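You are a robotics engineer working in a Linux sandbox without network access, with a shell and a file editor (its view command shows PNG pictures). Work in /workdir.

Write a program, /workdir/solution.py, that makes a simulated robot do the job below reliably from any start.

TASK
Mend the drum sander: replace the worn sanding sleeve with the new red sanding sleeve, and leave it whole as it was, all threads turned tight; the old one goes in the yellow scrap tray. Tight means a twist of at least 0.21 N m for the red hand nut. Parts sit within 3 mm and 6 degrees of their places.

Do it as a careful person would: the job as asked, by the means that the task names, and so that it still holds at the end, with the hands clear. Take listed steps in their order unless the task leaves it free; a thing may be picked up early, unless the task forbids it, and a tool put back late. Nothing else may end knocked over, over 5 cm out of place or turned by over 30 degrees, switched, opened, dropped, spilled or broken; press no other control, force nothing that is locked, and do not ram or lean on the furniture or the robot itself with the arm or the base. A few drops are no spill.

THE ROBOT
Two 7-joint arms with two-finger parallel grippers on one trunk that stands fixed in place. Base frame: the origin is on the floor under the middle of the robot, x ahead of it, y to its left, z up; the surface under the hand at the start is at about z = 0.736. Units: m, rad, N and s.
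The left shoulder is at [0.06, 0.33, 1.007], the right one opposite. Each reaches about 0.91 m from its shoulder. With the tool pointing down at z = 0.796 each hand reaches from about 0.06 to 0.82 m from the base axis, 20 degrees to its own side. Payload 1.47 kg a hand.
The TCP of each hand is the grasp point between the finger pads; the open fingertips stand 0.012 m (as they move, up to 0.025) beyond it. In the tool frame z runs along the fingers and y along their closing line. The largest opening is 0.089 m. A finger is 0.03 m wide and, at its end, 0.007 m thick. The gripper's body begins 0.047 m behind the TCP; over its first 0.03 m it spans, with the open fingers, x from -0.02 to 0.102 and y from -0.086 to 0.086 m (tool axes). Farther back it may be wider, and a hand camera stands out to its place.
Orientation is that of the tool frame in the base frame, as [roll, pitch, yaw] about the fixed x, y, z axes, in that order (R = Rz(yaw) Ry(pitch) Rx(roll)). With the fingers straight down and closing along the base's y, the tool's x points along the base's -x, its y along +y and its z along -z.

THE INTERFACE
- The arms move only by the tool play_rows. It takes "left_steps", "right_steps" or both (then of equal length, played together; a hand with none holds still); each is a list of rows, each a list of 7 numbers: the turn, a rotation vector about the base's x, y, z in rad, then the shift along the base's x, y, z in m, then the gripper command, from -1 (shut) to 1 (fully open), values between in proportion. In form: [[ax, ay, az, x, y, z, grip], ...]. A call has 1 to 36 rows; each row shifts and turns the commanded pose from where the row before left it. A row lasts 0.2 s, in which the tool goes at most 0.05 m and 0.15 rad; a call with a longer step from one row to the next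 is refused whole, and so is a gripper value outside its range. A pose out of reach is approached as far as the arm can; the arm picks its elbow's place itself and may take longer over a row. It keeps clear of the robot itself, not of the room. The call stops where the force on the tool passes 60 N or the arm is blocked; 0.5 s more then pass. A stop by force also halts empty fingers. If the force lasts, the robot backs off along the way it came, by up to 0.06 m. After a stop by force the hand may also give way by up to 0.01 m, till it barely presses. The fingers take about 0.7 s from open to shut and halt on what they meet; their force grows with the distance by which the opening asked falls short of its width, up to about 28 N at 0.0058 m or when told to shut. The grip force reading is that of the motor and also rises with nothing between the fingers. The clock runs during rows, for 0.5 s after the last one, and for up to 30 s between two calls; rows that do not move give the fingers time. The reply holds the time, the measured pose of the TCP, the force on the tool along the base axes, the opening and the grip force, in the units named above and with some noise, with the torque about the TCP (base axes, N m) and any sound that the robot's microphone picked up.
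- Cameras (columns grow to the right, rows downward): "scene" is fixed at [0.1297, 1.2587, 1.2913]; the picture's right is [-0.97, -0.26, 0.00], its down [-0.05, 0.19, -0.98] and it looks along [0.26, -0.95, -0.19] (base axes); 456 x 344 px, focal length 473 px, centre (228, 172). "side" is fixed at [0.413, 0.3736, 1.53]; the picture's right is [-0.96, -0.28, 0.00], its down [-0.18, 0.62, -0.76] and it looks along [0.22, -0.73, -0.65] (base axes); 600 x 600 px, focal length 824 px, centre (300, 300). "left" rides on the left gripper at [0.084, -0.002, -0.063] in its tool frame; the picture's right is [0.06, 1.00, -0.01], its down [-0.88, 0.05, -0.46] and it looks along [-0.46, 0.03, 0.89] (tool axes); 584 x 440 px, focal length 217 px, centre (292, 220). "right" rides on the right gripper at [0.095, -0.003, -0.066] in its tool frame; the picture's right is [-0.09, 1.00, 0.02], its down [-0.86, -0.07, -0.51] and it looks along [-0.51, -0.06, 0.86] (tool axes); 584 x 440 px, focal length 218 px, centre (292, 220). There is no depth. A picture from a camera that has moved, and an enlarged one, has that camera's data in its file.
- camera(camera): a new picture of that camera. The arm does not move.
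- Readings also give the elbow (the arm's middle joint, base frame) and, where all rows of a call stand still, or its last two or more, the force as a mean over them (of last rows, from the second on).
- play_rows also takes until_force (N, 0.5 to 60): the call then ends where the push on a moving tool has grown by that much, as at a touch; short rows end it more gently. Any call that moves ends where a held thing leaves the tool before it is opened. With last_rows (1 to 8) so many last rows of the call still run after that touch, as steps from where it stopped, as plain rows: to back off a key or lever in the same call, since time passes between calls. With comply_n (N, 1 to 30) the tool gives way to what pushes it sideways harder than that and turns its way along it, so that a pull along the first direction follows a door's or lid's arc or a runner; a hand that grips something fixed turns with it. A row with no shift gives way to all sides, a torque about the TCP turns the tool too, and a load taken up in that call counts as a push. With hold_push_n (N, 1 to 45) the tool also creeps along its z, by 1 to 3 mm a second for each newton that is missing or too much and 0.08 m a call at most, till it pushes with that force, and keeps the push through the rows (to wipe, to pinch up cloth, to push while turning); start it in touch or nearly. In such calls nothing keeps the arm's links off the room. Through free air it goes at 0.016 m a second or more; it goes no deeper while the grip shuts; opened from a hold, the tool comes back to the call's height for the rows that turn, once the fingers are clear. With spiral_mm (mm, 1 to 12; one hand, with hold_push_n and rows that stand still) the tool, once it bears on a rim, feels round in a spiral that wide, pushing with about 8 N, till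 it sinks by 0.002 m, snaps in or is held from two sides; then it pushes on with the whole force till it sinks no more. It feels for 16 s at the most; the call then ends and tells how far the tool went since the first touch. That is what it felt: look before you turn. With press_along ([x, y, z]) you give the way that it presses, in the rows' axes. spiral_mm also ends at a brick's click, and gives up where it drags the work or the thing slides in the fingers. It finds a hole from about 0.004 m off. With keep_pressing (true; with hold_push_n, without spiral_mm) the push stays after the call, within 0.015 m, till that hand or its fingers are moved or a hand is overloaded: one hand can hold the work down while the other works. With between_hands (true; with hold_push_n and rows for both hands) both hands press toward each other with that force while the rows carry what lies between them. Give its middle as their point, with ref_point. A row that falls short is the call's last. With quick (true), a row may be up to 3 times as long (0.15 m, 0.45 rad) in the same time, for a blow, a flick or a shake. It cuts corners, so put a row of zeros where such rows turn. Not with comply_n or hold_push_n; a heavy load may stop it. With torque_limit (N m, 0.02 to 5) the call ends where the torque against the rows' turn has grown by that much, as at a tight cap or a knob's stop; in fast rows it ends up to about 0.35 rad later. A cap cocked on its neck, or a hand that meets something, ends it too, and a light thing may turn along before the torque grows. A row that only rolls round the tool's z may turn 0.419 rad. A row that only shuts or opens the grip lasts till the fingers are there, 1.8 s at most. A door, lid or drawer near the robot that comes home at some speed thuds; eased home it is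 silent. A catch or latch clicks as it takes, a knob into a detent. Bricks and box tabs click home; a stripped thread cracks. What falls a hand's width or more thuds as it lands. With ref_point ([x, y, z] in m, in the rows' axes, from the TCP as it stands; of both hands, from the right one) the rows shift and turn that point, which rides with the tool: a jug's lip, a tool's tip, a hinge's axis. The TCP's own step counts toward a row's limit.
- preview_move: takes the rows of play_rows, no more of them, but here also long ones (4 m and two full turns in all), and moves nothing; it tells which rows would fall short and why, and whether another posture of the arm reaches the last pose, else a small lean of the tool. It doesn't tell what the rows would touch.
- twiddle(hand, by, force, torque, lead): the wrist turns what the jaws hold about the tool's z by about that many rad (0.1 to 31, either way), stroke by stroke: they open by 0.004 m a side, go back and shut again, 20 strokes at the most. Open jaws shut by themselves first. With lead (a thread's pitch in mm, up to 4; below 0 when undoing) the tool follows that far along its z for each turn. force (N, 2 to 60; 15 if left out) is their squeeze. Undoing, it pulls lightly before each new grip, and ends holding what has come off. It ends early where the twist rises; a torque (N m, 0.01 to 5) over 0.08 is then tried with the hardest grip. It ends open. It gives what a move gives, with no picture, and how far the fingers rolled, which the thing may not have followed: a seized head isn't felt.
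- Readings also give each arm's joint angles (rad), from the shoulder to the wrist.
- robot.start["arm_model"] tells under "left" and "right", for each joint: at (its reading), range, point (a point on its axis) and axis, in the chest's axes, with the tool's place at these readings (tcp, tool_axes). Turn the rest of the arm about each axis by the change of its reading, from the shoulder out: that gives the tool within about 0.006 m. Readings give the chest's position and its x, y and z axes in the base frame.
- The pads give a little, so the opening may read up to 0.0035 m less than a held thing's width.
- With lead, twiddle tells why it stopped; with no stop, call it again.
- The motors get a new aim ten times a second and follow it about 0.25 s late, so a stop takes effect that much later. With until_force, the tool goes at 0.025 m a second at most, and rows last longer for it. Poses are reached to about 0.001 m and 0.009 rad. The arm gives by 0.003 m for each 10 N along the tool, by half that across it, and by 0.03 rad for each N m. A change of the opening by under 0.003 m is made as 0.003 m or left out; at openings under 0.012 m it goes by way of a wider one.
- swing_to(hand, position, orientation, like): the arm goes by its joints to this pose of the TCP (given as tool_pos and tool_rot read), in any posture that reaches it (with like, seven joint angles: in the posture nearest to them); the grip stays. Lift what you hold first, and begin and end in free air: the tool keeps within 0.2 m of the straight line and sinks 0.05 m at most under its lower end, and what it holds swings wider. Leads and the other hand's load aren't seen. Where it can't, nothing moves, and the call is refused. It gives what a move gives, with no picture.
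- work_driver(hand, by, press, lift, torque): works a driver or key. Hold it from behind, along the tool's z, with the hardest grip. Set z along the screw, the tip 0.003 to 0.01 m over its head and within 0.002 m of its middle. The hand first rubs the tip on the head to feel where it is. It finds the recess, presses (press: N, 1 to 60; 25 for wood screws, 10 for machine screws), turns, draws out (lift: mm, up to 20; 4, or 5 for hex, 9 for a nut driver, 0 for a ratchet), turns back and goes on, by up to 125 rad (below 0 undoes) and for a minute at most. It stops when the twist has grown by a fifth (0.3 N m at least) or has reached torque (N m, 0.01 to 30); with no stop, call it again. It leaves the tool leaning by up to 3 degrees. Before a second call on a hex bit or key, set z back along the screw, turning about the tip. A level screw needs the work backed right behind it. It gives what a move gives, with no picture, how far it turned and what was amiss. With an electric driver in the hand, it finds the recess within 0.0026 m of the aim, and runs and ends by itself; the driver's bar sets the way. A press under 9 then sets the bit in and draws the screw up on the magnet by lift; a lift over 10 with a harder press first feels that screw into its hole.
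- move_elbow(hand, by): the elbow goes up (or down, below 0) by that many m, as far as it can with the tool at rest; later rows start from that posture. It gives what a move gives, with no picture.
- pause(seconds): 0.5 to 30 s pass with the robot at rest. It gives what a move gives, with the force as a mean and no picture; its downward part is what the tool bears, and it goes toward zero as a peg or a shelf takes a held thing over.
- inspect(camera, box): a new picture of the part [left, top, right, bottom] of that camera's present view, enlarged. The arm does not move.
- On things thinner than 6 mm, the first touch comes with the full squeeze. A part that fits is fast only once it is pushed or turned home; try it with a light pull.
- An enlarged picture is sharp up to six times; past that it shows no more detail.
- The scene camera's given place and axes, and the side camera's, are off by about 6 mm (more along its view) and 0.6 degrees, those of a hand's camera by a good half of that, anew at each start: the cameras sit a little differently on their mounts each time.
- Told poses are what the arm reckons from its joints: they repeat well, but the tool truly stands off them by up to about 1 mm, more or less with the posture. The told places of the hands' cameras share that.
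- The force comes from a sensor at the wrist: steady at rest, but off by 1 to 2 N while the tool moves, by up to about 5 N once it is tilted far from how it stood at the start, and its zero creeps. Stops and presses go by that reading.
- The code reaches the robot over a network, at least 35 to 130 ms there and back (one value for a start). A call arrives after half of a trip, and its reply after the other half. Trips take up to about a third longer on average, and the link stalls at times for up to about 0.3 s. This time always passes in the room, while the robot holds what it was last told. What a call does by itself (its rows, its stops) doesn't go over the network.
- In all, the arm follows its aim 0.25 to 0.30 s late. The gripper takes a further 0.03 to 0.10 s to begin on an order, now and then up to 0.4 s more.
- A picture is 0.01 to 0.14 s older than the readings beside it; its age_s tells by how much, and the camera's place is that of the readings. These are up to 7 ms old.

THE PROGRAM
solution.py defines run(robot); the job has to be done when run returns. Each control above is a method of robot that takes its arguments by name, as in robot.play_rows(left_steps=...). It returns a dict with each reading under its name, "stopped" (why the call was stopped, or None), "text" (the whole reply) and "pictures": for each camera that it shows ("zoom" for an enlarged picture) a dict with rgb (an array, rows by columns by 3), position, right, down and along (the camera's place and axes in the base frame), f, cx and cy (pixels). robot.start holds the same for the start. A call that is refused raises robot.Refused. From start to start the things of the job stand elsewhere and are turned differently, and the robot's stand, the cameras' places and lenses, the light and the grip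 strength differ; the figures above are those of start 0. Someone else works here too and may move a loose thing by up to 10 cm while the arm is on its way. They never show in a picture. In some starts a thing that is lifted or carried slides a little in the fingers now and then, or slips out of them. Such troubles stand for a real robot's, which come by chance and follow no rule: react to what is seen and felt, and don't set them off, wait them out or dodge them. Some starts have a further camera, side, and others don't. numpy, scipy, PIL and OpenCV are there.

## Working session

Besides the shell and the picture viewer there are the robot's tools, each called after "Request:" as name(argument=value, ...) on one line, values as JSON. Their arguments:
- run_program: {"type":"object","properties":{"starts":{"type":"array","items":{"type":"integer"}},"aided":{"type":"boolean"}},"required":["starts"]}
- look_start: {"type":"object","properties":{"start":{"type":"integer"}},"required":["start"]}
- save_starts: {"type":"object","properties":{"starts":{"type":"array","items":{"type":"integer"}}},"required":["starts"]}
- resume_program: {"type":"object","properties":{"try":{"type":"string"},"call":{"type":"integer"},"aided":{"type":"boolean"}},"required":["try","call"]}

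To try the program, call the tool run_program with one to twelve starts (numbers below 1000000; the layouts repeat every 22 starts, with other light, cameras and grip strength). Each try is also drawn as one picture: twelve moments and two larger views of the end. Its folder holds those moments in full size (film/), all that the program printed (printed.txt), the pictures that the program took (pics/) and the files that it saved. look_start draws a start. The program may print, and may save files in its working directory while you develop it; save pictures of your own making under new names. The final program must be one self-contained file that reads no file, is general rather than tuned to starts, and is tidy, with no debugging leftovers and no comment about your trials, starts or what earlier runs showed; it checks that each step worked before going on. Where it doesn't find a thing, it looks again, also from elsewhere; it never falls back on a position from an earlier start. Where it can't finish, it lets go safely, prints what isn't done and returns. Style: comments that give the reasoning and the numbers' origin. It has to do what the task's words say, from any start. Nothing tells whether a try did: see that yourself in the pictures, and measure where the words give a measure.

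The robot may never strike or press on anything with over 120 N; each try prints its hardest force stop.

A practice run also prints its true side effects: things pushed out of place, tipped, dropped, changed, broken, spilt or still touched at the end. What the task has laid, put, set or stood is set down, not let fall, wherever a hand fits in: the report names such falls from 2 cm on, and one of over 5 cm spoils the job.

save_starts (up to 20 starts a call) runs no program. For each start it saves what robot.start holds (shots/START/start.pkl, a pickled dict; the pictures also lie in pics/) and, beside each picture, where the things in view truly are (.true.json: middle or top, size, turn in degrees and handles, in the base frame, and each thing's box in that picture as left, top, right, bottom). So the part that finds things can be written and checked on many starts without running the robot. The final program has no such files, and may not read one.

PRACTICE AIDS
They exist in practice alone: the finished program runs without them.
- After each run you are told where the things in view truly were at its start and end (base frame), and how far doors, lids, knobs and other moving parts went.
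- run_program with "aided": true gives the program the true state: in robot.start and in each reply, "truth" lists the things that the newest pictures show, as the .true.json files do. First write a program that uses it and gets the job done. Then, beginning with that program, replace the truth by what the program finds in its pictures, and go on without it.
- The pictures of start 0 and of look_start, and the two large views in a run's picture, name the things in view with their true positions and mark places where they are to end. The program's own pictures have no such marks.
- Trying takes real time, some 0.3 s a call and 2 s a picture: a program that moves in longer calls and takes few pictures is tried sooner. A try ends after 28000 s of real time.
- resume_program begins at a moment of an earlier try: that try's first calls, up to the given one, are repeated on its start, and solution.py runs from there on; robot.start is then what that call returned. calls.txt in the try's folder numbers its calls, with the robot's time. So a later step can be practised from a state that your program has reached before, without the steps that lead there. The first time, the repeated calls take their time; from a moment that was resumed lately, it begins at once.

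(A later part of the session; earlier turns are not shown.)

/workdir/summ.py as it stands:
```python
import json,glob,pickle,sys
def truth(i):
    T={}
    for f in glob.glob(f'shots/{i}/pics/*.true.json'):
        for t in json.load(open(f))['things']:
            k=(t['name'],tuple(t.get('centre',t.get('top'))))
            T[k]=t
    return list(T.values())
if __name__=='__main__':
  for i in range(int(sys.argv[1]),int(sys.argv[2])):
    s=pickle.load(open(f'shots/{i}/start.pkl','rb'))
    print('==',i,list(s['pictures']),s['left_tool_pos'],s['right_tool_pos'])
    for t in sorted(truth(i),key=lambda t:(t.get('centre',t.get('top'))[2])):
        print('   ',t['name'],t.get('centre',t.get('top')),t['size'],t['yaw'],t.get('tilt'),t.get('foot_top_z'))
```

```bash
cd /workdir; python3 summ.py 22 40 | grep -v -E "flange|worn|brush|washer|spacer"; cat > mont.py <<'E'
import sys,pickle,numpy as np
from PIL import Image,ImageDraw
cam=sys.argv[1]; ids=[int(a) for a in sys.argv[3:]]; cols=int(sys.argv[2])
ims=[]
for i in ids:
    s=pickle.load(open(f'shots/{i}/start.pkl','rb'))
    im=Image.fromarray(s['pictures'][cam]['rgb']); ImageDraw.Draw(im).text((5,5),str(i),fill=(255,255,0)); ims.append(im)
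w,h=ims[0].size
M=Image.new('RGB',(w*cols,h*((len(ims)+cols-1)//cols)))
for k,im in enumerate(ims): M.paste(im,((k%cols)*w,(k//cols)*h))
M.save('pics/mont.png')
E
python3 mont.py side 3 1 2 5 7 10 11 13 16 21
```

```text
== 22 ['scene', 'right', 'left', 'side'] [0.3909, 0.0183, 1.1895] [0.3366, -0.3175, 1.1508]
    yellow scrap tray [0.651, -0.459, 0.74] [0.117, 0.117] -93.0 None None
    red sanding sleeve [0.508, -0.224, 0.766] [0.054, 0.054, 0.058] -111.0 0 [0.736, 0.795]
    red hand nut [0.677, -0.186, 0.907] [0.044, 0.039, 0.022] -129.0 0 [0.896, 0.917]
== 23 ['scene', 'right', 'left', 'side'] [0.4626, 0.0152, 1.128] [0.3975, -0.4083, 1.1106]
    yellow scrap tray [0.568, -0.4, 0.74] [0.114, 0.114] 13.0 None None
    yellow scrap tray [0.568, -0.4, 0.751] [0.123, 0.123, 0.03] 13.0 0 [0.736, 0.766]
    red sanding sleeve [0.728, -0.131, 0.765] [0.055, 0.055, 0.059] 85.0 0 [0.736, 0.795]
    wood stain tin [0.596, -0.035, 0.795] [0.108, 0.108, 0.118] -63.0 0 [0.736, 0.854]
    small spray bottle [0.351, -0.557, 0.848] [0.099, 0.052, 0.225] 100.0 0 [0.736, 0.961]
    red hand nut [0.714, -0.244, 0.908] [0.044, 0.04, 0.022] 26.0 0 [0.896, 0.919]
== 24 ['scene', 'right', 'left', 'side'] [0.4625, -0.0235, 1.0838] [0.3396, -0.3142, 1.1434]
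    yellow scrap tray [0.685, -0.419, 0.742] [0.127, 0.127] -112.0 None None
    short silver stud [0.667, 0.195, 0.753] [0.012, 0.014, 0.02] -94.0 0 [0.743, 0.763]
    red sanding sleeve [0.481, -0.397, 0.766] [0.052, 0.052, 0.056] -34.0 0 [0.738, 0.794]
    water bottle [0.567, -0.128, 0.801] [0.042, 0.042, 0.126] -110.0 0 [0.738, 0.864]
    red hand nut [0.689, -0.252, 0.899] [0.041, 0.037, 0.021] -126.0 0 [0.888, 0.909]
== 25 ['scene', 'right', 'left', 'side'] [0.3205, -0.0022, 1.1921] [0.3309, -0.3241, 1.1706]
    yellow scrap tray [0.665, -0.434, 0.753] [0.117, 0.117] 45.0 None None
    red sanding sleeve [0.595, -0.253, 0.777] [0.051, 0.051, 0.055] 67.0 0 [0.749, 0.805]
    red hand nut [0.707, -0.283, 0.907] [0.041, 0.037, 0.021] -100.0 0 [0.897, 0.917]
== 26 ['scene', 'right', 'left', 'side'] [0.3829, 0.0831, 1.1861] [0.3758, -0.3194, 1.1548]
    yellow scrap tray [0.659, -0.358, 0.742] [0.113, 0.113] -96.0 None None
    red sanding sleeve [0.661, -0.224, 0.767] [0.054, 0.054, 0.058] 33.0 0 [0.738, 0.796]
    glue bottle [0.472, -0.318, 0.826] [0.066, 0.042, 0.175] -127.0 0 [0.738, 0.913]
    small spray bottle [0.604, 0.146, 0.85] [0.099, 0.052, 0.225] 96.0 0 [0.738, 0.963]
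    red hand nut [0.672, -0.08, 0.906] [0.043, 0.039, 0.021] -101.0 0 [0.896, 0.917]
== 27 ['scene', 'right', 'left', 'side'] [0.4925, 0.0854, 1.0964] [0.3439, -0.1861, 1.151]
    yellow scrap tray [0.645, -0.243, 0.738] [0.111, 0.111] -90.0 None None
    red sanding sleeve [0.517, -0.151, 0.763] [0.054, 0.054, 0.058] -13.0 0 [0.734, 0.792]
    small spray bottle [0.569, 0.19, 0.846] [0.099, 0.052, 0.225] 92.0 0 [0.734, 0.959]
    red hand nut [0.675, -0.066, 0.903] [0.043, 0.039, 0.022] -28.0 0 [0.893, 0.914]
== 28 ['scene', 'right', 'left', 'side'] [0.372, 0.1227, 1.1582] [0.3467, -0.1818, 1.1941]
    yellow scrap tray [0.621, -0.307, 0.75] [0.12, 0.12] -96.0 None None
    red sanding sleeve [0.678, 0.069, 0.775] [0.054, 0.054, 0.058] -142.0 0 [0.746, 0.804]
    red hand nut [0.646, -0.023, 0.914] [0.043, 0.039, 0.021] 173.0 0 [0.903, 0.924]
== 29 ['scene', 'right', 'left', 'side'] [0.378, 0.1027, 1.1005] [0.3702, -0.2779, 1.1261]
    yellow scrap tray [0.517, -0.164, 0.737] [0.123, 0.123] 113.0 None None
    yellow scrap tray [0.517, -0.164, 0.747] [0.134, 0.134, 0.028] 113.0 0 [0.733, 0.761]
    red sanding sleeve [0.705, -0.258, 0.761] [0.052, 0.052, 0.056] 21.0 0 [0.733, 0.79]
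    water bottle [0.476, -0.417, 0.796] [0.042, 0.042, 0.126] 58.0 0 [0.733, 0.86]
    glue bottle [0.592, 0.11, 0.821] [0.066, 0.042, 0.175] 96.0 0 [0.733, 0.908]
    red hand nut [0.664, -0.08, 0.897] [0.042, 0.038, 0.021] 72.0 0 [0.886, 0.907]
== 30 ['scene', 'right', 'left', 'side'] [0.3719, 0.122, 1.1862] [0.3411, -0.1917, 1.1089]
    yellow scrap tray [0.686, -0.29, 0.74] [0.111, 0.111] -100.0 None None
    red sanding sleeve [0.59, -0.08, 0.764] [0.052, 0.052, 0.056] 175.0 0 [0.736, 0.792]
    water bottle [0.447, -0.411, 0.799] [0.042, 0.042, 0.126] -54.0 0 [0.736, 0.863]
    red hand nut [0.668, 0.009, 0.897] [0.042, 0.038, 0.021] -86.0 0 [0.886, 0.907]
== 31 ['scene', 'right', 'left', 'side'] [0.3785, 0.1005, 1.1103] [0.3442, -0.1869, 1.1171]
    yellow scrap tray [0.707, -0.283, 0.744] [0.127, 0.127] -90.0 None None
    red sanding sleeve [0.581, -0.183, 0.768] [0.052, 0.052, 0.056] 136.0 0 [0.74, 0.797]
    red hand nut [0.686, -0.038, 0.904] [0.042, 0.038, 0.021] 33.0 0 [0.893, 0.914]
== 32 ['scene', 'right', 'left', 'side'] [0.3859, 0.067, 1.1867] [0.3214, -0.2235, 1.1471]
    yellow scrap tray [0.575, -0.228, 0.744] [0.111, 0.111] 17.0 None None
    red sanding sleeve [0.742, -0.201, 0.768] [0.051, 0.051, 0.055] -64.0 0 [0.74, 0.795]
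    wood stain tin [0.584, 0.101, 0.799] [0.108, 0.108, 0.118] 114.0 0 [0.74, 0.858]
    red hand nut [0.682, -0.101, 0.897] [0.041, 0.037, 0.02] -96.0 0 [0.886, 0.907]
== 33 ['scene', 'right', 'left', 'side'] [0.3801, 0.0945, 1.1129] [0.4491, -0.3727, 1.1187]
    yellow scrap tray [0.483, -0.219, 0.752] [0.114, 0.114] 53.0 None None
    yellow scrap tray [0.483, -0.219, 0.762] [0.123, 0.123, 0.029] 53.0 0 [0.748, 0.777]
    red sanding sleeve [0.755, -0.249, 0.775] [0.051, 0.051, 0.055] 172.0 0 [0.748, 0.803]
    small spray bottle [0.611, 0.04, 0.86] [0.099, 0.052, 0.225] 93.0 0 [0.748, 0.973]
    red hand nut [0.686, -0.129, 0.905] [0.041, 0.037, 0.02] -99.0 0 [0.895, 0.915]
== 34 ['scene', 'right', 'left', 'side'] [0.3176, 0.0375, 1.1746] [0.3637, -0.2869, 1.1225]
    yellow scrap tray [0.655, -0.413, 0.745] [0.123, 0.123] -98.0 None None
    red sanding sleeve [0.616, -0.211, 0.77] [0.055, 0.055, 0.059] -114.0 0 [0.741, 0.8]
    red hand nut [0.667, -0.119, 0.909] [0.044, 0.04, 0.022] -93.0 0 [0.898, 0.92]
== 35 ['scene', 'right', 'left', 'side'] [0.3906, 0.0277, 1.0633] [0.3378, -0.3164, 1.1601]
    yellow scrap tray [0.666, -0.472, 0.735] [0.128, 0.128] -88.0 None None
    short silver stud [0.604, 0.251, 0.747] [0.012, 0.014, 0.02] -88.0 0 [0.737, 0.757]
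    red sanding sleeve [0.577, -0.22, 0.76] [0.054, 0.054, 0.058] 13.0 0 [0.732, 0.789]
    wood stain tin [0.429, -0.395, 0.79] [0.108, 0.108, 0.118] 32.0 0 [0.731, 0.849]
    water bottle [0.581, -0.048, 0.795] [0.042, 0.042, 0.126] 88.0 0 [0.731, 0.858]
    red hand nut [0.676, -0.189, 0.897] [0.043, 0.039, 0.022] 16.0 0 [0.886, 0.908]
== 36 ['scene', 'right', 'left', 'side'] [0.3914, 0.0096, 1.1578] [0.2937, -0.2592, 1.1717]
    yellow scrap tray [0.691, -0.507, 0.735] [0.124, 0.124] -89.0 None None
    red sanding sleeve [0.527, -0.221, 0.758] [0.051, 0.051, 0.055] -113.0 0 [0.73, 0.786]
    red hand nut [0.696, -0.214, 0.89] [0.041, 0.037, 0.021] -115.0 0 [0.88, 0.9]
== 37 ['scene', 'right', 'left', 'side'] [0.3864, 0.0653, 1.1471] [0.3414, -0.3124, 1.1533]
    yellow scrap tray [0.642, -0.351, 0.743] [0.12, 0.12] -79.0 None None
    red sanding sleeve [0.5, -0.224, 0.768] [0.052, 0.052, 0.056] 75.0 0 [0.739, 0.796]
    glue bottle [0.412, -0.425, 0.827] [0.066, 0.042, 0.175] -23.0 0 [0.739, 0.914]
    red hand nut [0.663, -0.1, 0.901] [0.042, 0.038, 0.021] -96.0 0 [0.89, 0.911]
== 38 ['scene', 'right', 'left', 'side'] [0.3859, 0.0654, 1.1598] [0.3769, -0.269, 1.1175]
    yellow scrap tray [0.658, -0.425, 0.74] [0.129, 0.129] -90.0 None None
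    red sanding sleeve [0.582, -0.078, 0.765] [0.054, 0.054, 0.058] -33.0 0 [0.736, 0.794]
    wood stain tin [0.424, -0.43, 0.795] [0.108, 0.108, 0.118] -178.0 0 [0.736, 0.854]
    water bottle [0.504, -0.24, 0.799] [0.042, 0.042, 0.126] 77.0 0 [0.736, 0.863]
    glue bottle [0.646, 0.042, 0.824] [0.066, 0.042, 0.175] 84.0 0 [0.736, 0.911]
    red hand nut [0.657, -0.172, 0.902] [0.043, 0.039, 0.022] -93.0 0 [0.891, 0.912]
== 39 ['scene', 'right', 'left', 'side'] [0.3791, 0.0966, 1.1274] [0.4054, -0.2231, 1.1268]
    yellow scrap tray [0.614, -0.294, 0.752] [0.127, 0.127] -100.0 None None
    yellow scrap tray [0.614, -0.294, 0.763] [0.137, 0.137, 0.031] -100.0 0 [0.748, 0.779]
    red sanding sleeve [0.65, 0.084, 0.775] [0.051, 0.051, 0.055] 5.0 0 [0.748, 0.803]
    red hand nut [0.645, -0.027, 0.905] [0.041, 0.037, 0.021] -91.0 0 [0.895, 0.915]
```

View /workdir/pics/mont.png

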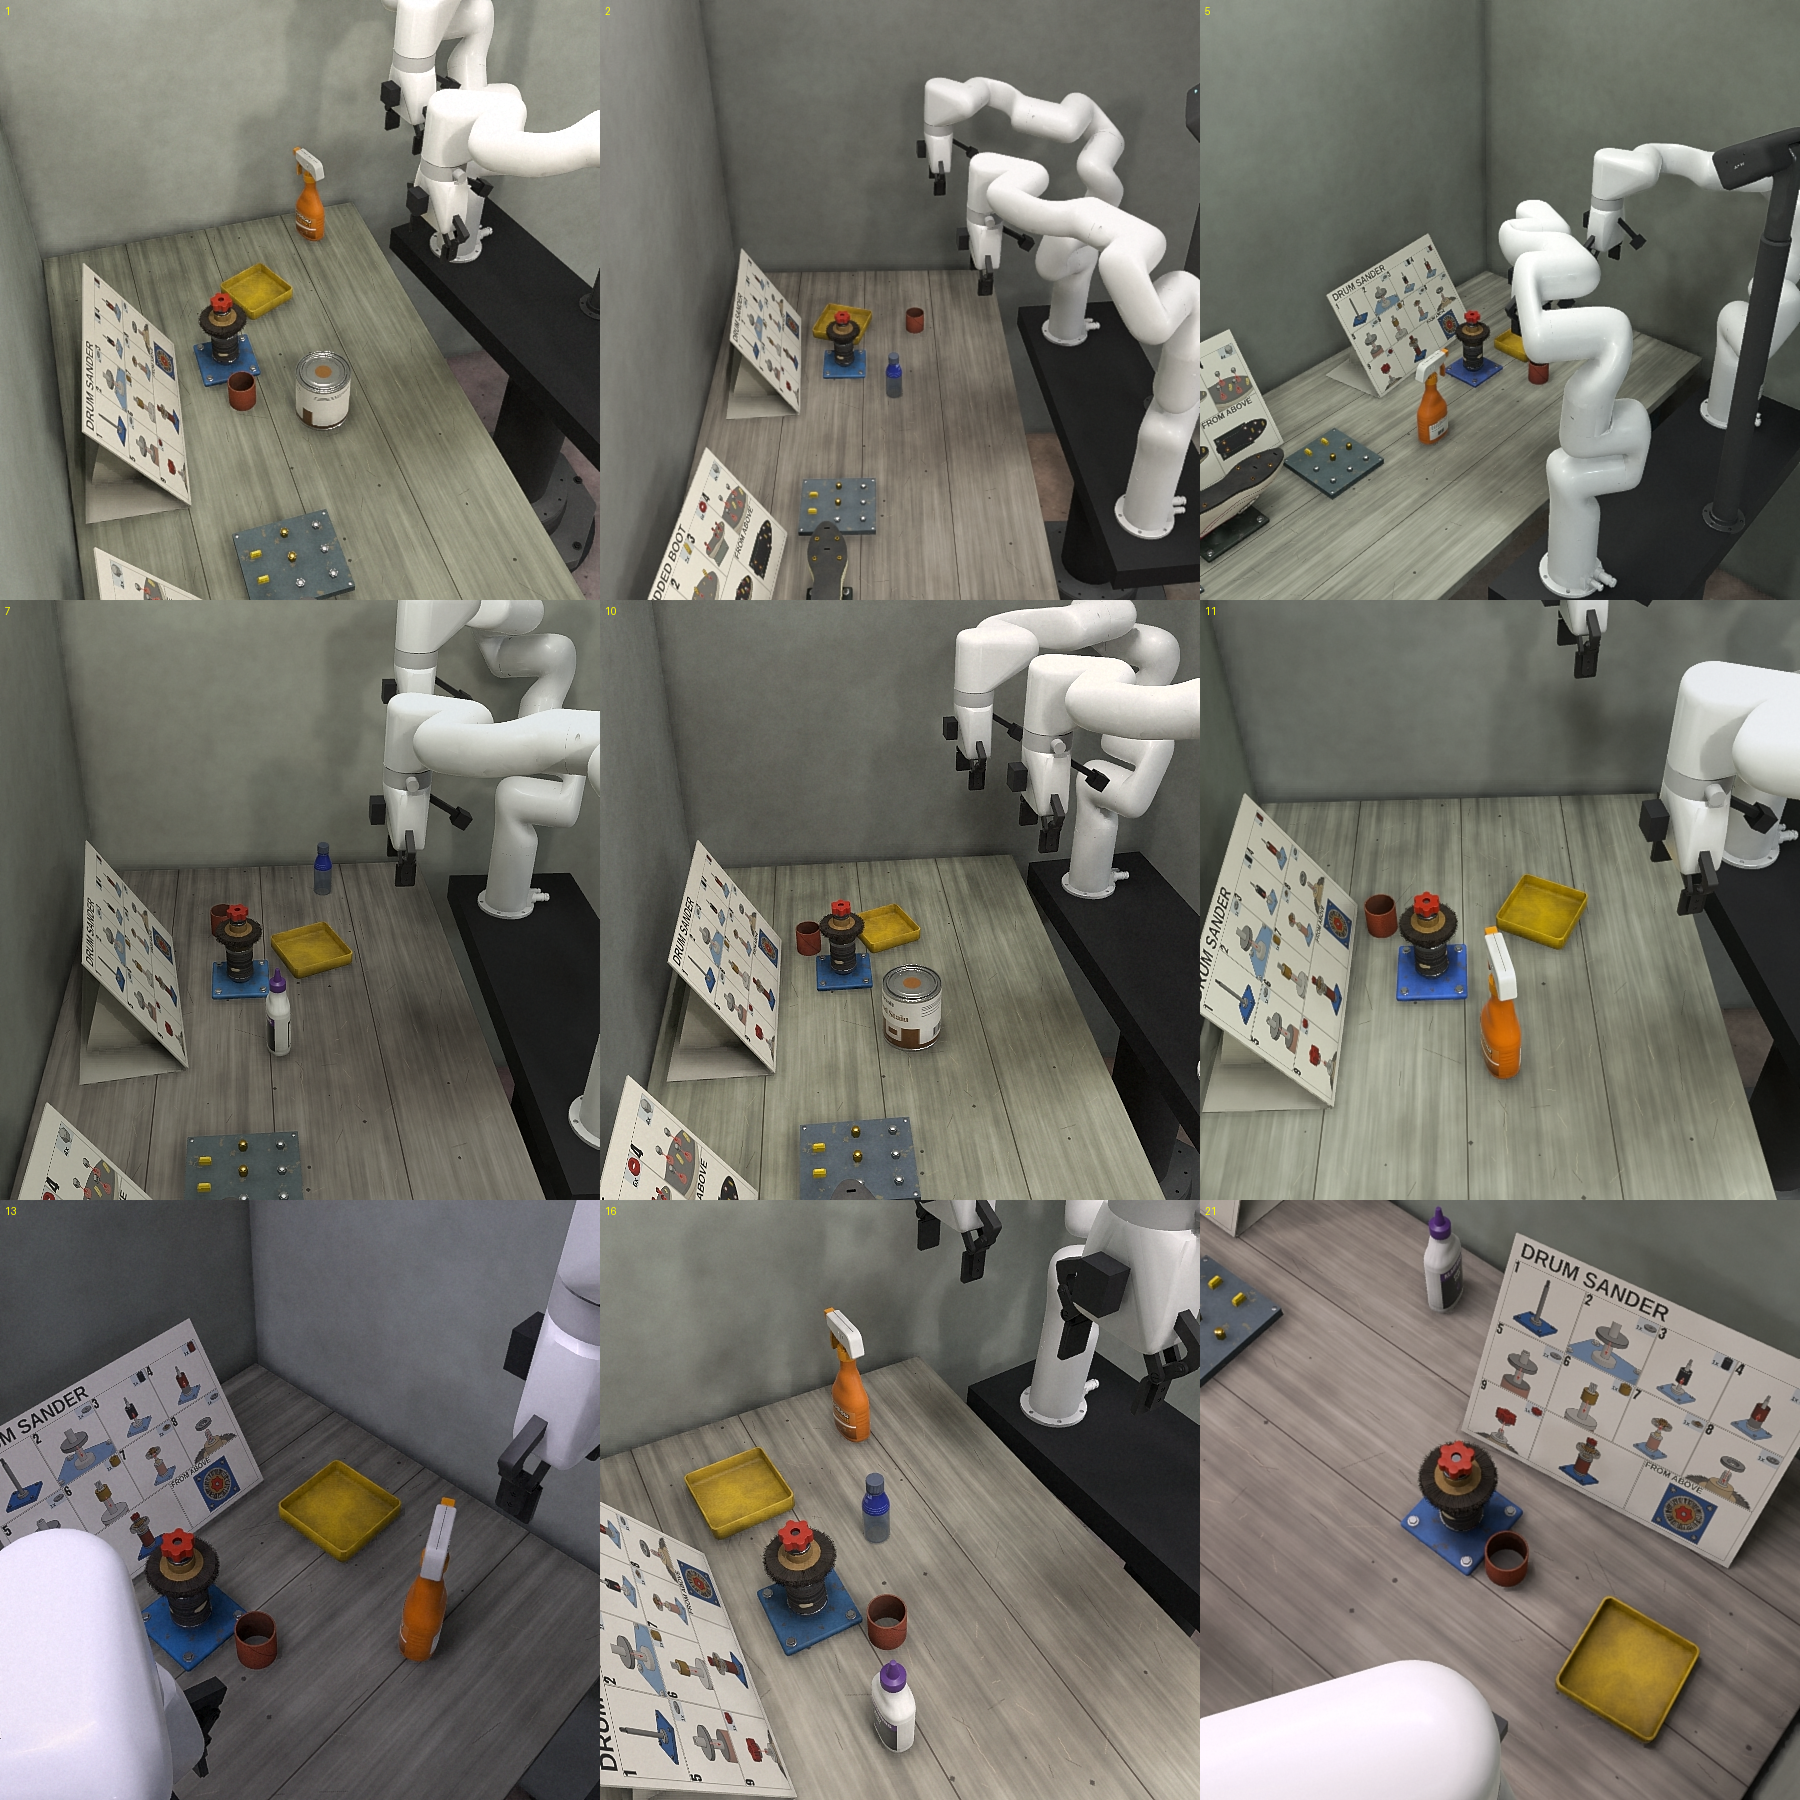

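```bash
cd /workdir; cat > solution.py <<'E'
import numpy as np, time
from scipy.spatial.transform import Rotation as Rot
def run(robot):
    print([a for a in dir(robot) if not a.startswith('_')])
    s=robot.start
    print(s.get('truth'))
    def pose(r,h): return np.array(r[h+'_tool_pos']),Rot.from_euler('xyz',r[h+'_tool_rot'])
    def go(r,h,p,R,g=1):
        p0,R0=pose(r,h); d=np.array(p)-p0; w=(R*R0.inv()).as_rotvec()
        n=int(max(np.linalg.norm(d)/0.045,np.linalg.norm(w)/0.14))+1
        return robot.play_rows(**{h+'_steps':[list(w/n)+list(d/n)+[g]]*n})
    D=Rot.from_matrix([[-1,0,0],[0,1,0],[0,0,-1]])
    r=robot.inspect(camera='side',box=[160,340,300,530]); print(r.keys(), r['text'], {k:(v if k!='rgb' else v.shape) for k,v in r['pictures']['zoom'].items()})
    r=go(s,'right',[0.62,-0.186,1.05],Rot.from_rotvec([0,-0.5,0])*D); print(r['text'], r['pictures'].keys())
    r2=robot.camera(camera='right'); print(r2['text'])
    r2=robot.inspect(camera='right',box=[150,100,440,340]); print({k:(v if k!='rgb' else v.shape) for k,v in r2['pictures']['zoom'].items()})
    r=go(r,'right',[0.56,-0.186,0.90],Rot.from_rotvec([0,-0.7,0])*D); print(r['text'])
    r2=robot.camera(camera='right')
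    r2=robot.inspect(camera='right',box=[200,100,400,340]); print({k:(v if k!='rgb' else v.shape) for k,v in r2['pictures']['zoom'].items()})
    r=go(r,'right',[0.56,-0.186,1.0],D)
    r=go(r,'right',[0.677,-0.186,0.96],D); print(r['text'])
    r2=robot.camera(camera='right')
    r2=robot.inspect(camera='right',box=[200,150,400,350]); print({k:(v if k!='rgb' else v.shape) for k,v in r2['pictures']['zoom'].items()})
    print(r2.get('truth'))
    r2=robot.inspect(camera='scene',box=[150,170,230,250])
E
```

```text
(no output)
```

Request:
run_program(starts=[0], aided=true)

```text
start 0: the program ran to its end; ended at 9 s after 12 calls; force stops 0; side effects: none; picture: runs/003_start0/film.png
truly, at the start (base frame, m): steel flange middle [0.677, -0.186, 0.762], turned -91.0 degrees; steel flange middle [0.677, -0.186, 0.829], turned -91.0 degrees; small brush wheel middle [0.677, -0.186, 0.87], turned -91.0 degrees; thick washer middle [0.677, -0.186, 0.889], turned -91.0 degrees; red sanding sleeve middle [0.508, -0.224, 0.766], turned -111.0 degrees; red hand nut middle [0.677, -0.186, 0.907], turned -129.0 degrees; worn sanding sleeve middle [0.677, -0.186, 0.795], turned -91.0 degrees; yellow scrap tray top [0.651, -0.459, 0.74], turned -93.0 degrees
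truly, at the end (base frame, m): steel flange middle [0.677, -0.186, 0.762], turned -91.0 degrees; steel flange middle [0.677, -0.186, 0.829], turned -91.0 degrees; brass spacer middle [0.677, -0.186, 0.843], turned -91.0 degrees; small brush wheel middle [0.677, -0.186, 0.87], turned -91.0 degrees; thick washer middle [0.677, -0.186, 0.889], turned -91.0 degrees; red sanding sleeve middle [0.508, -0.224, 0.766], turned -111.0 degrees; red hand nut middle [0.677, -0.186, 0.907], turned -129.0 degrees; worn sanding sleeve middle [0.677, -0.186, 0.795], turned -91.0 degrees; yellow scrap tray top [0.651, -0.459, 0.74], turned -93.0 degrees; leaflet middle [0.902, -0.325, 0.867], turned -92.0 degrees; yellow scrap tray middle [0.651, -0.459, 0.751], turned -93.0 degrees
3)}
time: 8.7
left_tool_pos: [0.3197, 0.0204, 1.1621]
left_tool_rot: [-3.141, 0.0, -3.141]
left_contact_force: [0.1, 0.0, -0.1]
left_moment: [0.0, 0.01, -0.01]
left_gripper_width: 0.0887
left_grasp_force: 0.0
left_joint angles: [1.653, -0.264, -0.637, 1.689, -0.157, 1.663, -2.124]
left_elbow: [0.0941, 0.3631, 1.301]
right_tool_pos: [0.6777, -0.1864, 0.9608]
right_tool_rot: [-3.138, 0.002, 3.141]
right_contact_force: [-0.4, 0.2, -0.2]
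right_moment: [-0.04, -0.06, -0.01]
right_gripper_width: 0.0887
right_grasp_force: 0.0
right_joint angles: [0.539, 0.637, -0.473, 1.234, 0.278, 1.333, -3.06]
right_elbow: [0.2542, -0.2419, 1.2149]
right joints allow a turn about the tool's z of: [4.887, 0.0]
chest position: [-0.0001, 0.0001, 1.0071]
chest axes: [[1.0, 0.0, -0.0001], [0.0, 1.0, 0.0], [0.0001, 0.0, 1.0]]
{'position': array([ 0.5824, -0.1893,  1.0265]), 'right': array([ 0.0871,  0.996 , -0.0194]), 'down': array([ 0.8559, -0.0649,  0.5132]), 'along': array([ 0.5098, -0.0613, -0.8581]), 'f': 479.1, 'cx': 274.4, 'cy': 154.0, 'age_s': 0.055, 'rgb': (440, 584, 3)}
[{'name': 'steel flange', 'centre': [0.677, -0.186, 0.762], 'size': [0.057, 0.057, 0.008], 'yaw': -91.0, 'tilt': 0, 'foot_top_z': [0.758, 0.766]}, {'name': 'steel flange', 'centre': [0.677, -0.186, 0.829], 'size': [0.057, 0.057, 0.008], 'yaw': -91.0, 'tilt': 0, 'foot_top_z': [0.825, 0.833]}, {'name': 'small brush wheel', 'centre': [0.677, -0.186, 0.87], 'size': [0.097, 0.097, 0.034], 'yaw': -91.0, 'tilt': 0, 'foot_top_z': [0.853, 0.887]}, {'name': 'thick washer', 'centre': [0.677, -0.186, 0.889], 'size': [0.034, 0.034, 0.005], 'yaw': -91.0, 'tilt': 0, 'foot_top_z': [0.887, 0.892]}, {'name': 'red sanding sleeve', 'centre': [0.508, -0.224, 0.766], 'size': [0.054, 0.054, 0.058], 'yaw': -111.0, 'tilt': 0, 'foot_top_z': [0.736, 0.795]}, {'name': 'red hand nut', 'centre': [0.677, -0.186, 0.907], 'size': [0.044, 0.039, 0.022], 'yaw': -129.0, 'tilt': 0, 'foot_top_z': [0.896, 0.917]}, {'name': 'worn sanding sleeve', 'centre': [0.677, -0.186, 0.795], 'size': [0.054, 0.054, 0.058], 'yaw': -91.0, 'tilt': 0, 'foot_top_z': [0.766, 0.824]}, {'name': 'yellow scrap tray', 'top': [0.651, -0.459, 0.74], 'size': [0.117, 0.117], 'yaw': -93.0}, {'name': 'leaflet', 'centre':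 [0.902, -0.325, 0.867], 'size': [0.415, 0.19, 0.262], 'yaw': -92.0, 'tilt': 0, 'foot_top_z': [0.736, 0.999]}, {'name': 'yellow scrap tray', 'centre': [0.651, -0.459, 0.751], 'size': [0.127, 0.127, 0.03], 'yaw': -93.0, 'tilt': 0, 'foot_top_z': [0.736, 0.766]}]
```

```bash
cd /workdir; ls -R runs/003_start0 | head -60; cat runs/003_start0/calls.txt; cut -c1-600 runs/003_start0/printed.txt | head -90
```

```text
runs/003_start0:
calls.txt
film
film.png
pics
printed.txt
solution.py

runs/003_start0/film:
00_0s.png
01_0s.png
02_0s.png
03_7s.png
04_7s.png
05_7s.png
06_7s.png
07_7s.png
08_7s.png
09_9s.png
10_9s.png
11_9s.png

runs/003_start0/pics:
000_left.json
000_left.png
000_right.json
000_right.png
000_scene.json
000_scene.png
000_side.json
000_side.png
001_zoom.json
001_zoom.png
003_right.json
003_right.png
004_zoom.json
004_zoom.png
006_right.json
006_right.png
007_zoom.json
007_zoom.png
011_right.json
011_right.png
012_zoom.json
012_zoom.png
013_zoom.json
013_zoom.png
1 0.1 s inspect
2 2.7 s play_rows
3 2.8 s camera
4 2.9 s inspect
5 4.5 s play_rows
6 4.6 s camera
7 4.7 s inspect
8 6.6 s play_rows
9 8.7 s play_rows
10 8.8 s camera
11 8.9 s inspect
12 9.0 s inspect
['Refused', 'start']
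[{'name': 'steel flange', 'centre': [0.677, -0.186, 0.762], 'size': [0.057, 0.057, 0.008], 'yaw': -91.0, 'tilt': 0, 'foot_top_z': [0.758, 0.766]}, {'name': 'steel flange', 'centre': [0.677, -0.186, 0.829], 'size': [0.057, 0.057, 0.008], 'yaw': -91.0, 'tilt': 0, 'foot_top_z': [0.825, 0.833]}, {'name': 'small brush wheel', 'centre': [0.677, -0.186, 0.87], 'size': [0.097, 0.097, 0.034], 'yaw': -91.0, 'tilt': 0, 'foot_top_z': [0.853, 0.887]}, {'name': 'thick washer', 'centre': [0.677, -0.186, 0.889], 'size': [0.034, 0.034, 0.005], 'yaw': -91.0, 'tilt': 0, 'foot_top_z': [0.887, 0.892]}, {'name': 'r
dict_keys(['stopped', 'text', '3.16 times; it has an f, cx and cy of its own', 'truth', 'pictures']) 3.16 times; it has an f, cx and cy of its own {'position': array([0.413 , 0.3736, 1.53  ]), 'right': array([-0.9592, -0.2828,  0.    ]), 'down': array([-0.1831,  0.6212, -0.762 ]), 'along': array([ 0.2155, -0.7309, -0.6476]), 'f': 2602.9, 'cx': 521.1, 'cy': -126.3, 'age_s': 0.042, 'rgb': (600, 600, 3)}
time: 2.7
left_tool_pos: [0.3197, 0.0204, 1.1621]
left_tool_rot: [-3.141, 0.0, -3.141]
left_contact_force: [0.0, 0.2, -0.2]
left_moment: [-0.01, -0.01, 0.01]
left_gripper_width: 0.0887
left_grasp_force: 0.0
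left_joint angles: [1.653, -0.264, -0.637, 1.689, -0.157, 1.663, -2.124]
left_elbow: [0.0941, 0.3631, 1.301]
right_tool_pos: [0.6198, -0.1861, 1.0501]
right_tool_rot: [-3.138, 0.499, 3.14]
right_contact_force: [-0.3, 0.1, -0.2]
right_moment: [-0.01, -0.06, -0.01]
right_gripper_width: 0.0887
right_grasp_force: 0.0
right_joint angles: [1.393, 0.0, -1.105, 1.983, -0.222, 0.691, -2.712]
right_elbow: [0.11, -0.3149, 1.2999]
right joints allow a turn about the tool's z of: [5.76, -0.349]
chest position: [-0.0002, 0.0002, 1.0071]
chest axes: [[1.0, 0.0001, 0.0], [-0.0001, 1.0, 0.0], [0.0, 0.0, 1.0]] dict_keys([])
taken
{'position': array([ 0.5054, -0.189 ,  1.0629]), 'right': array([0.0864, 0.9959, 0.0259]), 'down': array([ 0.5068, -0.0664,  0.8595]), 'along': array([ 0.8577, -0.0611, -0.5105]), 'f': 399.2, 'cx': 286.5, 'cy': 220.0, 'age_s': 0.04, 'rgb': (440, 584, 3)}
time: 4.5
left_tool_pos: [0.3197, 0.0202, 1.1621]
left_tool_rot: [-3.141, 0.0, -3.141]
left_contact_force: [-0.1, -0.1, -0.1]
left_moment: [0.01, -0.02, 0.01]
left_gripper_width: 0.0887
left_grasp_force: 0.1
left_joint angles: [1.653, -0.264, -0.637, 1.689, -0.157, 1.665, -2.124]
left_elbow: [0.0941, 0.3631, 1.301]
right_tool_pos: [0.5604, -0.1868, 0.9003]
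right_tool_rot: [3.136, 0.705, -3.14]
right_contact_force: [0.2, 0.0, 0.2]
right_moment: [0.0, 0.03, -0.01]
right_gripper_width: 0.0887
right_grasp_force: 0.0
right_joint angles: [1.326, 0.101, -1.157, 2.398, -1.333, 0.035, -1.618]
right_elbow: [0.1189, -0.2919, 1.296]
right joints allow a turn about the tool's z of: [6.283, -1.396]
chest position: [-0.0002, 0.0, 1.0071]
chest axes: [[1.0, 0.0, -0.0001], [0.0, 1.0, 0.0001], [0.0001, -0.0001, 1.0]]
{'position': array([ 0.4457, -0.1902,  0.889 ]), 'right': array([0.0713, 0.9963, 0.046 ]), 'down': array([ 0.325 , -0.0667,  0.9434]), 'along': array([ 0.943 , -0.0523, -0.3287]), 'f': 399.2, 'cx': 277.3, 'cy': 220.0, 'age_s': 0.057, 'rgb': (440, 584, 3)}
time: 8.7
left_tool_pos: [0.3197, 0.0204, 1.1621]
left_tool_rot: [-3.141, 0.0, -3.141]
left_contact_force: [0.1, 0.0, -0.1]
left_moment: [0.0, 0.01, -0.01]
left_gripper_width: 0.0887
left_grasp_force: 0.0
left_joint angles: [1.653, -0.264, -0.637, 1.689, -0.157, 1.663, -2.124]
left_elbow: [0.0941, 0.3631, 1.301]
right_tool_pos: [0.6777, -0.1864, 0.9608]
right_tool_rot: [-3.138, 0.002, 3.141]
right_contact_force: [-0.4, 0.2, -0.2]
right_moment: [-0.04, -0.06, -0.01]
right_gripper_width: 0.0887
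right_grasp_force: 0.0
right_joint angles: [0.539, 0.637, -0.473, 1.234, 0.278, 1.333, -3.06]
right_elbow: [0.2542, -0.2419, 1.2149]
right joints allow a turn about the tool's z of: [4.887, 0.0]
chest position: [-0.0001, 0.0001, 1.0071]
chest axes: [[1.0, 0.0, -0.0001], [0.0, 1.0, 0.0], [0.0001, 0.0, 1.0]]
{'position': array([ 0.5824, -0.1893,  1.0265]), 'right': array([ 0.0871,  0.996 , -0.0194]), 'down': array([ 0.8559, -0.0649,  0.5132]), 'along': array([ 0.5098, -0.0613, -0.8581]), 'f': 479.1, 'cx': 274.4, 'cy': 154.0, 'age_s': 0.055, 'rgb': (440, 584, 3)}
[{'name': 'steel flange', 'centre': [0.677, -0.186, 0.762], 'size': [0.057, 0.057, 0.008], 'yaw': -91.0, 'tilt': 0, 'foot_top_z': [0.758, 0.766]}, {'name': 'steel flange', 'centre': [0.677, -0.186, 0.829], 'size': [0.057, 0.057, 0.008], 'yaw': -91.0, 'tilt': 0, 'foot_top_z': [0.825, 0.833]}, {'name': 'small brush wheel', 'centre': [0.677, -0.186, 0.87], 'size': [0.097, 0.097, 0.034], 'yaw': -91.0, 'tilt': 0, 'foot_top_z': [0.853, 0.887]}, {'name': 'thick washer', 'centre': [0.677, -0.186, 0.889], 'size': [0.034, 0.034, 0.005], 'yaw': -91.0, 'tilt': 0, 'foot_top_z': [0.887, 0.892]}, {'name': 'r
```

View /workdir/runs/003_start0/film.png

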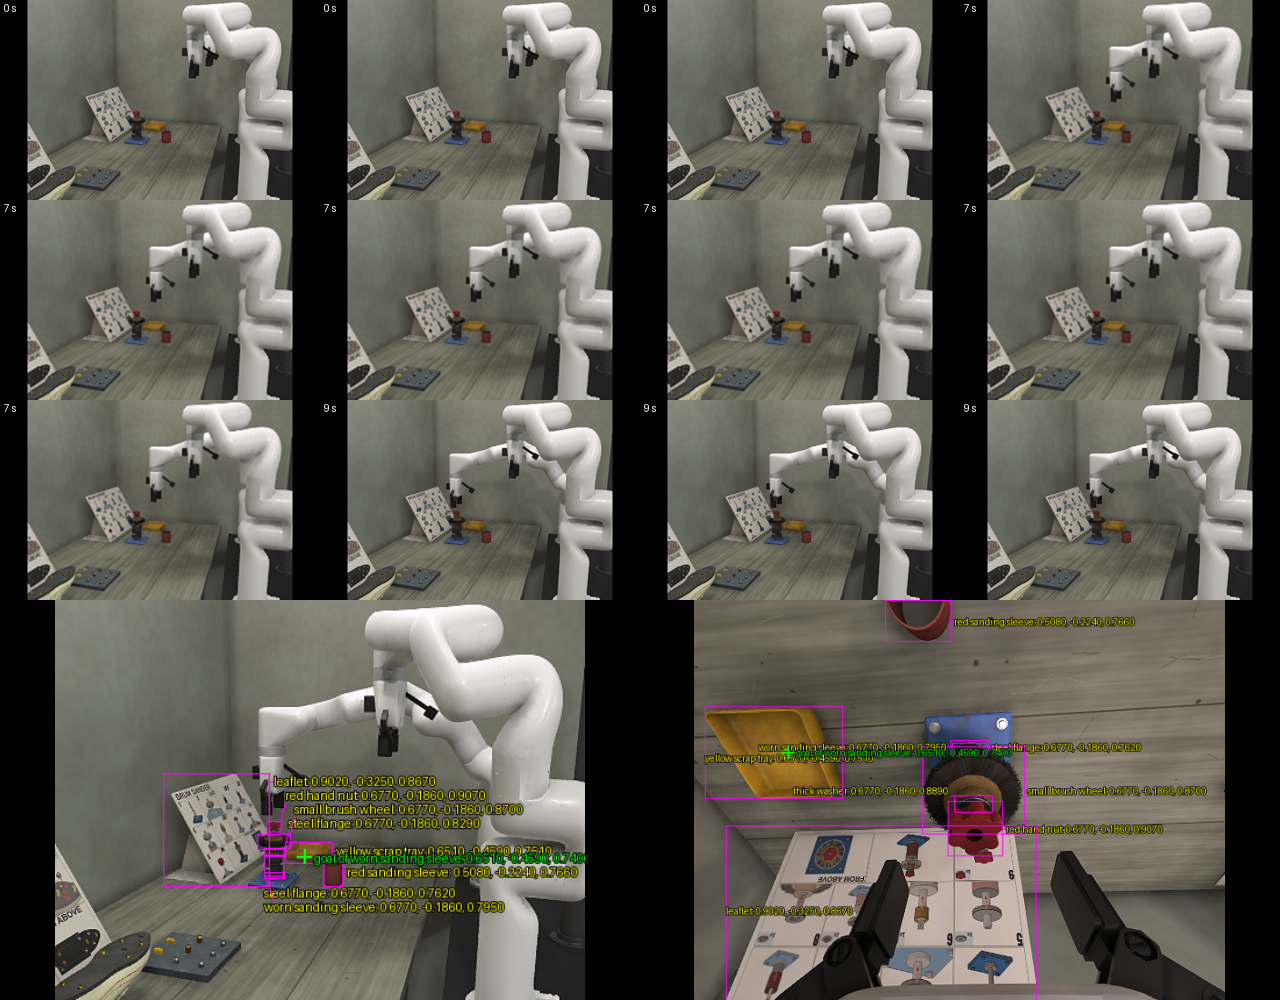

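```bash
cd /workdir; cat > m2.py <<'E'
import sys
from PIL import Image,ImageDraw
cols=int(sys.argv[1]); fs=sys.argv[2:]
ims=[]
for f in fs:
    im=Image.open(f).convert('RGB'); ImageDraw.Draw(im).text((5,5),'/'.join(f.split('/')[-3:]),fill=(255,255,0)); ims.append(im)
w=max(i.size[0] for i in ims);h=max(i.size[1] for i in ims)
M=Image.new('RGB',(w*cols,h*((len(ims)+cols-1)//cols)))
for k,im in enumerate(ims): M.paste(im,((k%cols)*w,(k//cols)*h))
M.save('pics/mont.png')
E
cd /workdir; P=runs/003_start0/pics; python3 m2.py 2 $P/001_zoom.png $P/004_zoom.png $P/007_zoom.png $P/012_zoom.png
```

```text
(no output)
```

View /workdir/pics/mont.png

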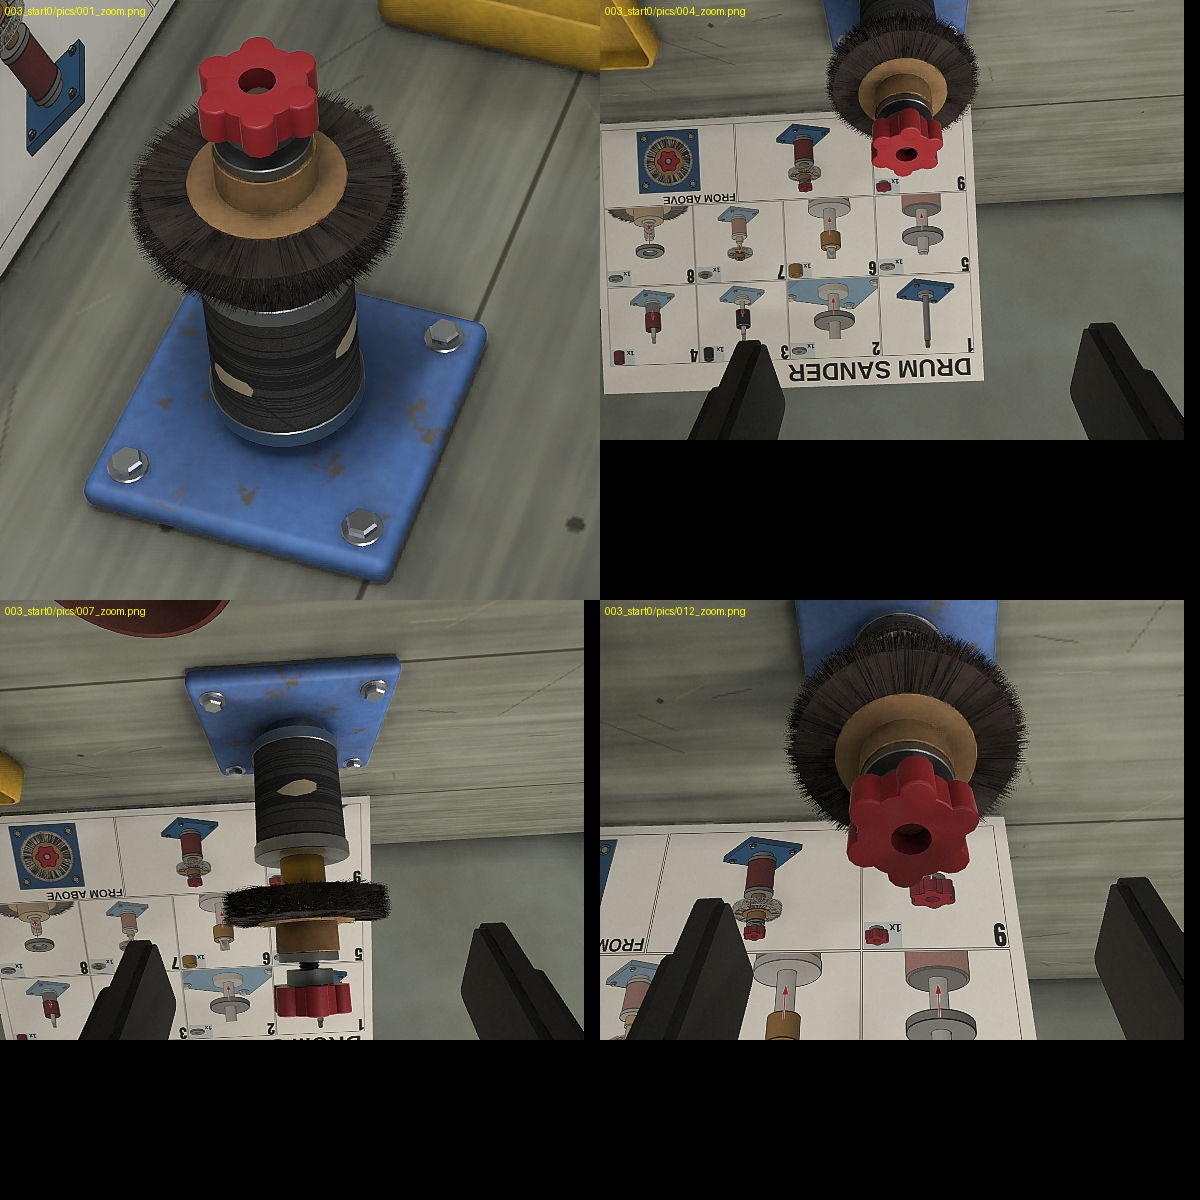

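```bash
cd /workdir; cat > solution.py <<'E'
import numpy as np, time
from scipy.spatial.transform import Rotation as Rot
def run(robot):
    s=robot.start
    def pose(r,h): return np.array(r[h+'_tool_pos']),Rot.from_euler('xyz',r[h+'_tool_rot'])
    def go(r,h,p,R,g=1):
        p0,R0=pose(r,h); d=np.array(p)-p0; w=(R*R0.inv()).as_rotvec()
        n=int(max(np.linalg.norm(d)/0.045,np.linalg.norm(w)/0.14))+1
        return robot.play_rows(**{h+'_steps':[list(w/n)+list(d/n)+[g]]*n})
    D=Rot.from_matrix([[-1,0,0],[0,1,0],[0,0,-1]])
    def proj(c,p):
        d=np.array(p)-c['position']; z=d@c['along']; return c['cx']+c['f']*(d@c['right'])/z,c['cy']+c['f']*(d@c['down'])/z
    def zoom(c,p,w):
        u,v=proj(c,p); return robot.inspect(camera='right',box=[int(u-w/2),int(v-w*.375),int(u+w/2),int(v+w*.375)])
    r=go(s,'right',[0.76,-0.36,1.02],Rot.from_rotvec([0,-0.6,0])*D)
    c=robot.camera(camera='right')['pictures']['right']
    for dy in (-0.1,0.1):
        for p in ([0.85,-0.325+dy,0.80],[0.93,-0.325+dy,0.91]):
            zoom(c,p,200)
    r=go(r,'right',[0.56,-0.186,1.05],Rot.from_rotvec([0,-0.5,0])*D)
    r=go(r,'right',[0.60,-0.186,0.93],Rot.from_rotvec([0,-0.9,0])*D); print(r['text'])
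    c=robot.camera(camera='right')['pictures']['right']
    zoom(c,[0.677,-0.186,0.89],110)
    zoom(c,[0.677,-0.186,0.85],130)
    zoom(c,[0.677,-0.186,0.79],110)
E
```

```text
(no output)
```

Request:
run_program(starts=[0], aided=true)

```text
start 0: the program ran to its end; ended at 8 s after 12 calls; force stops 0; side effects: none; picture: runs/004_start0/film.png
truly, at the start (base frame, m): steel flange middle [0.677, -0.186, 0.762], turned -91.0 degrees; steel flange middle [0.677, -0.186, 0.829], turned -91.0 degrees; small brush wheel middle [0.677, -0.186, 0.87], turned -91.0 degrees; thick washer middle [0.677, -0.186, 0.889], turned -91.0 degrees; red sanding sleeve middle [0.508, -0.224, 0.766], turned -111.0 degrees; red hand nut middle [0.677, -0.186, 0.907], turned -129.0 degrees; worn sanding sleeve middle [0.677, -0.186, 0.795], turned -91.0 degrees; yellow scrap tray top [0.651, -0.459, 0.74], turned -93.0 degrees
truly, at the end (base frame, m): steel flange middle [0.677, -0.186, 0.762], turned -91.0 degrees; steel flange middle [0.677, -0.186, 0.829], turned -91.0 degrees; brass spacer middle [0.677, -0.186, 0.843], turned -91.0 degrees; small brush wheel middle [0.677, -0.186, 0.87], turned -91.0 degrees; thick washer middle [0.677, -0.186, 0.889], turned -91.0 degrees; red sanding sleeve middle [0.508, -0.224, 0.766], turned -111.0 degrees; red hand nut middle [0.677, -0.186, 0.907], turned -129.0 degrees; worn sanding sleeve middle [0.677, -0.186, 0.795], turned -91.0 degrees; yellow scrap tray top [0.651, -0.459, 0.74], turned -93.0 degrees; yellow scrap tray middle [0.651, -0.459, 0.751], turned -93.0 degrees; leaflet middle [0.902, -0.325, 0.867], turned -92.0 degrees
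time: 7.5
left_tool_pos: [0.3196, 0.0203, 1.1621]
left_tool_rot: [-3.141, 0.0, -3.141]
left_contact_force: [-0.2, 0.2, 0.0]
left_moment: [-0.03, -0.03, -0.01]
left_gripper_width: 0.0887
left_grasp_force: 0.0
left_joint angles: [1.653, -0.264, -0.637, 1.689, -0.157, 1.665, -2.124]
left_elbow: [0.0941, 0.3631, 1.301]
right_tool_pos: [0.6006, -0.1857, 0.9304]
right_tool_rot: [-3.138, 0.895, -3.138]
right_contact_force: [0.0, 0.1, 0.1]
right_moment: [0.0, 0.0, -0.01]
right_gripper_width: 0.0887
right_grasp_force: 0.1
right_joint angles: [1.187, 0.183, -1.014, 2.19, -2.08, 0.049, -0.829]
right_elbow: [0.1319, -0.2721, 1.2901]
right joints allow a turn about the tool's z of: [4.014, -3.316]
chest position: [-0.0002, 0.0001, 1.0071]
chest axes: [[1.0, 0.0, 0.0], [0.0, 1.0, 0.0], [0.0, 0.0, 1.0]]
```

```bash
cd /workdir; P=runs/004_start0/pics; ls $P; python3 m2.py 3 $P/*_zoom.png $P/01*_right.png; python3 -c "
from PIL import Image
Image.open('pics/mont.png').rotate(180).save('pics/mont.png')"
```

```text
000_left.json
000_left.png
000_right.json
000_right.png
000_scene.json
000_scene.png
000_side.json
000_side.png
002_right.json
002_right.png
003_zoom.json
003_zoom.png
004_zoom.json
004_zoom.png
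005_zoom.json
005_zoom.png
006_zoom.json
006_zoom.png
010_right.json
010_right.png
011_zoom.json
011_zoom.png
012_zoom.json
012_zoom.png
013_zoom.json
013_zoom.png
```

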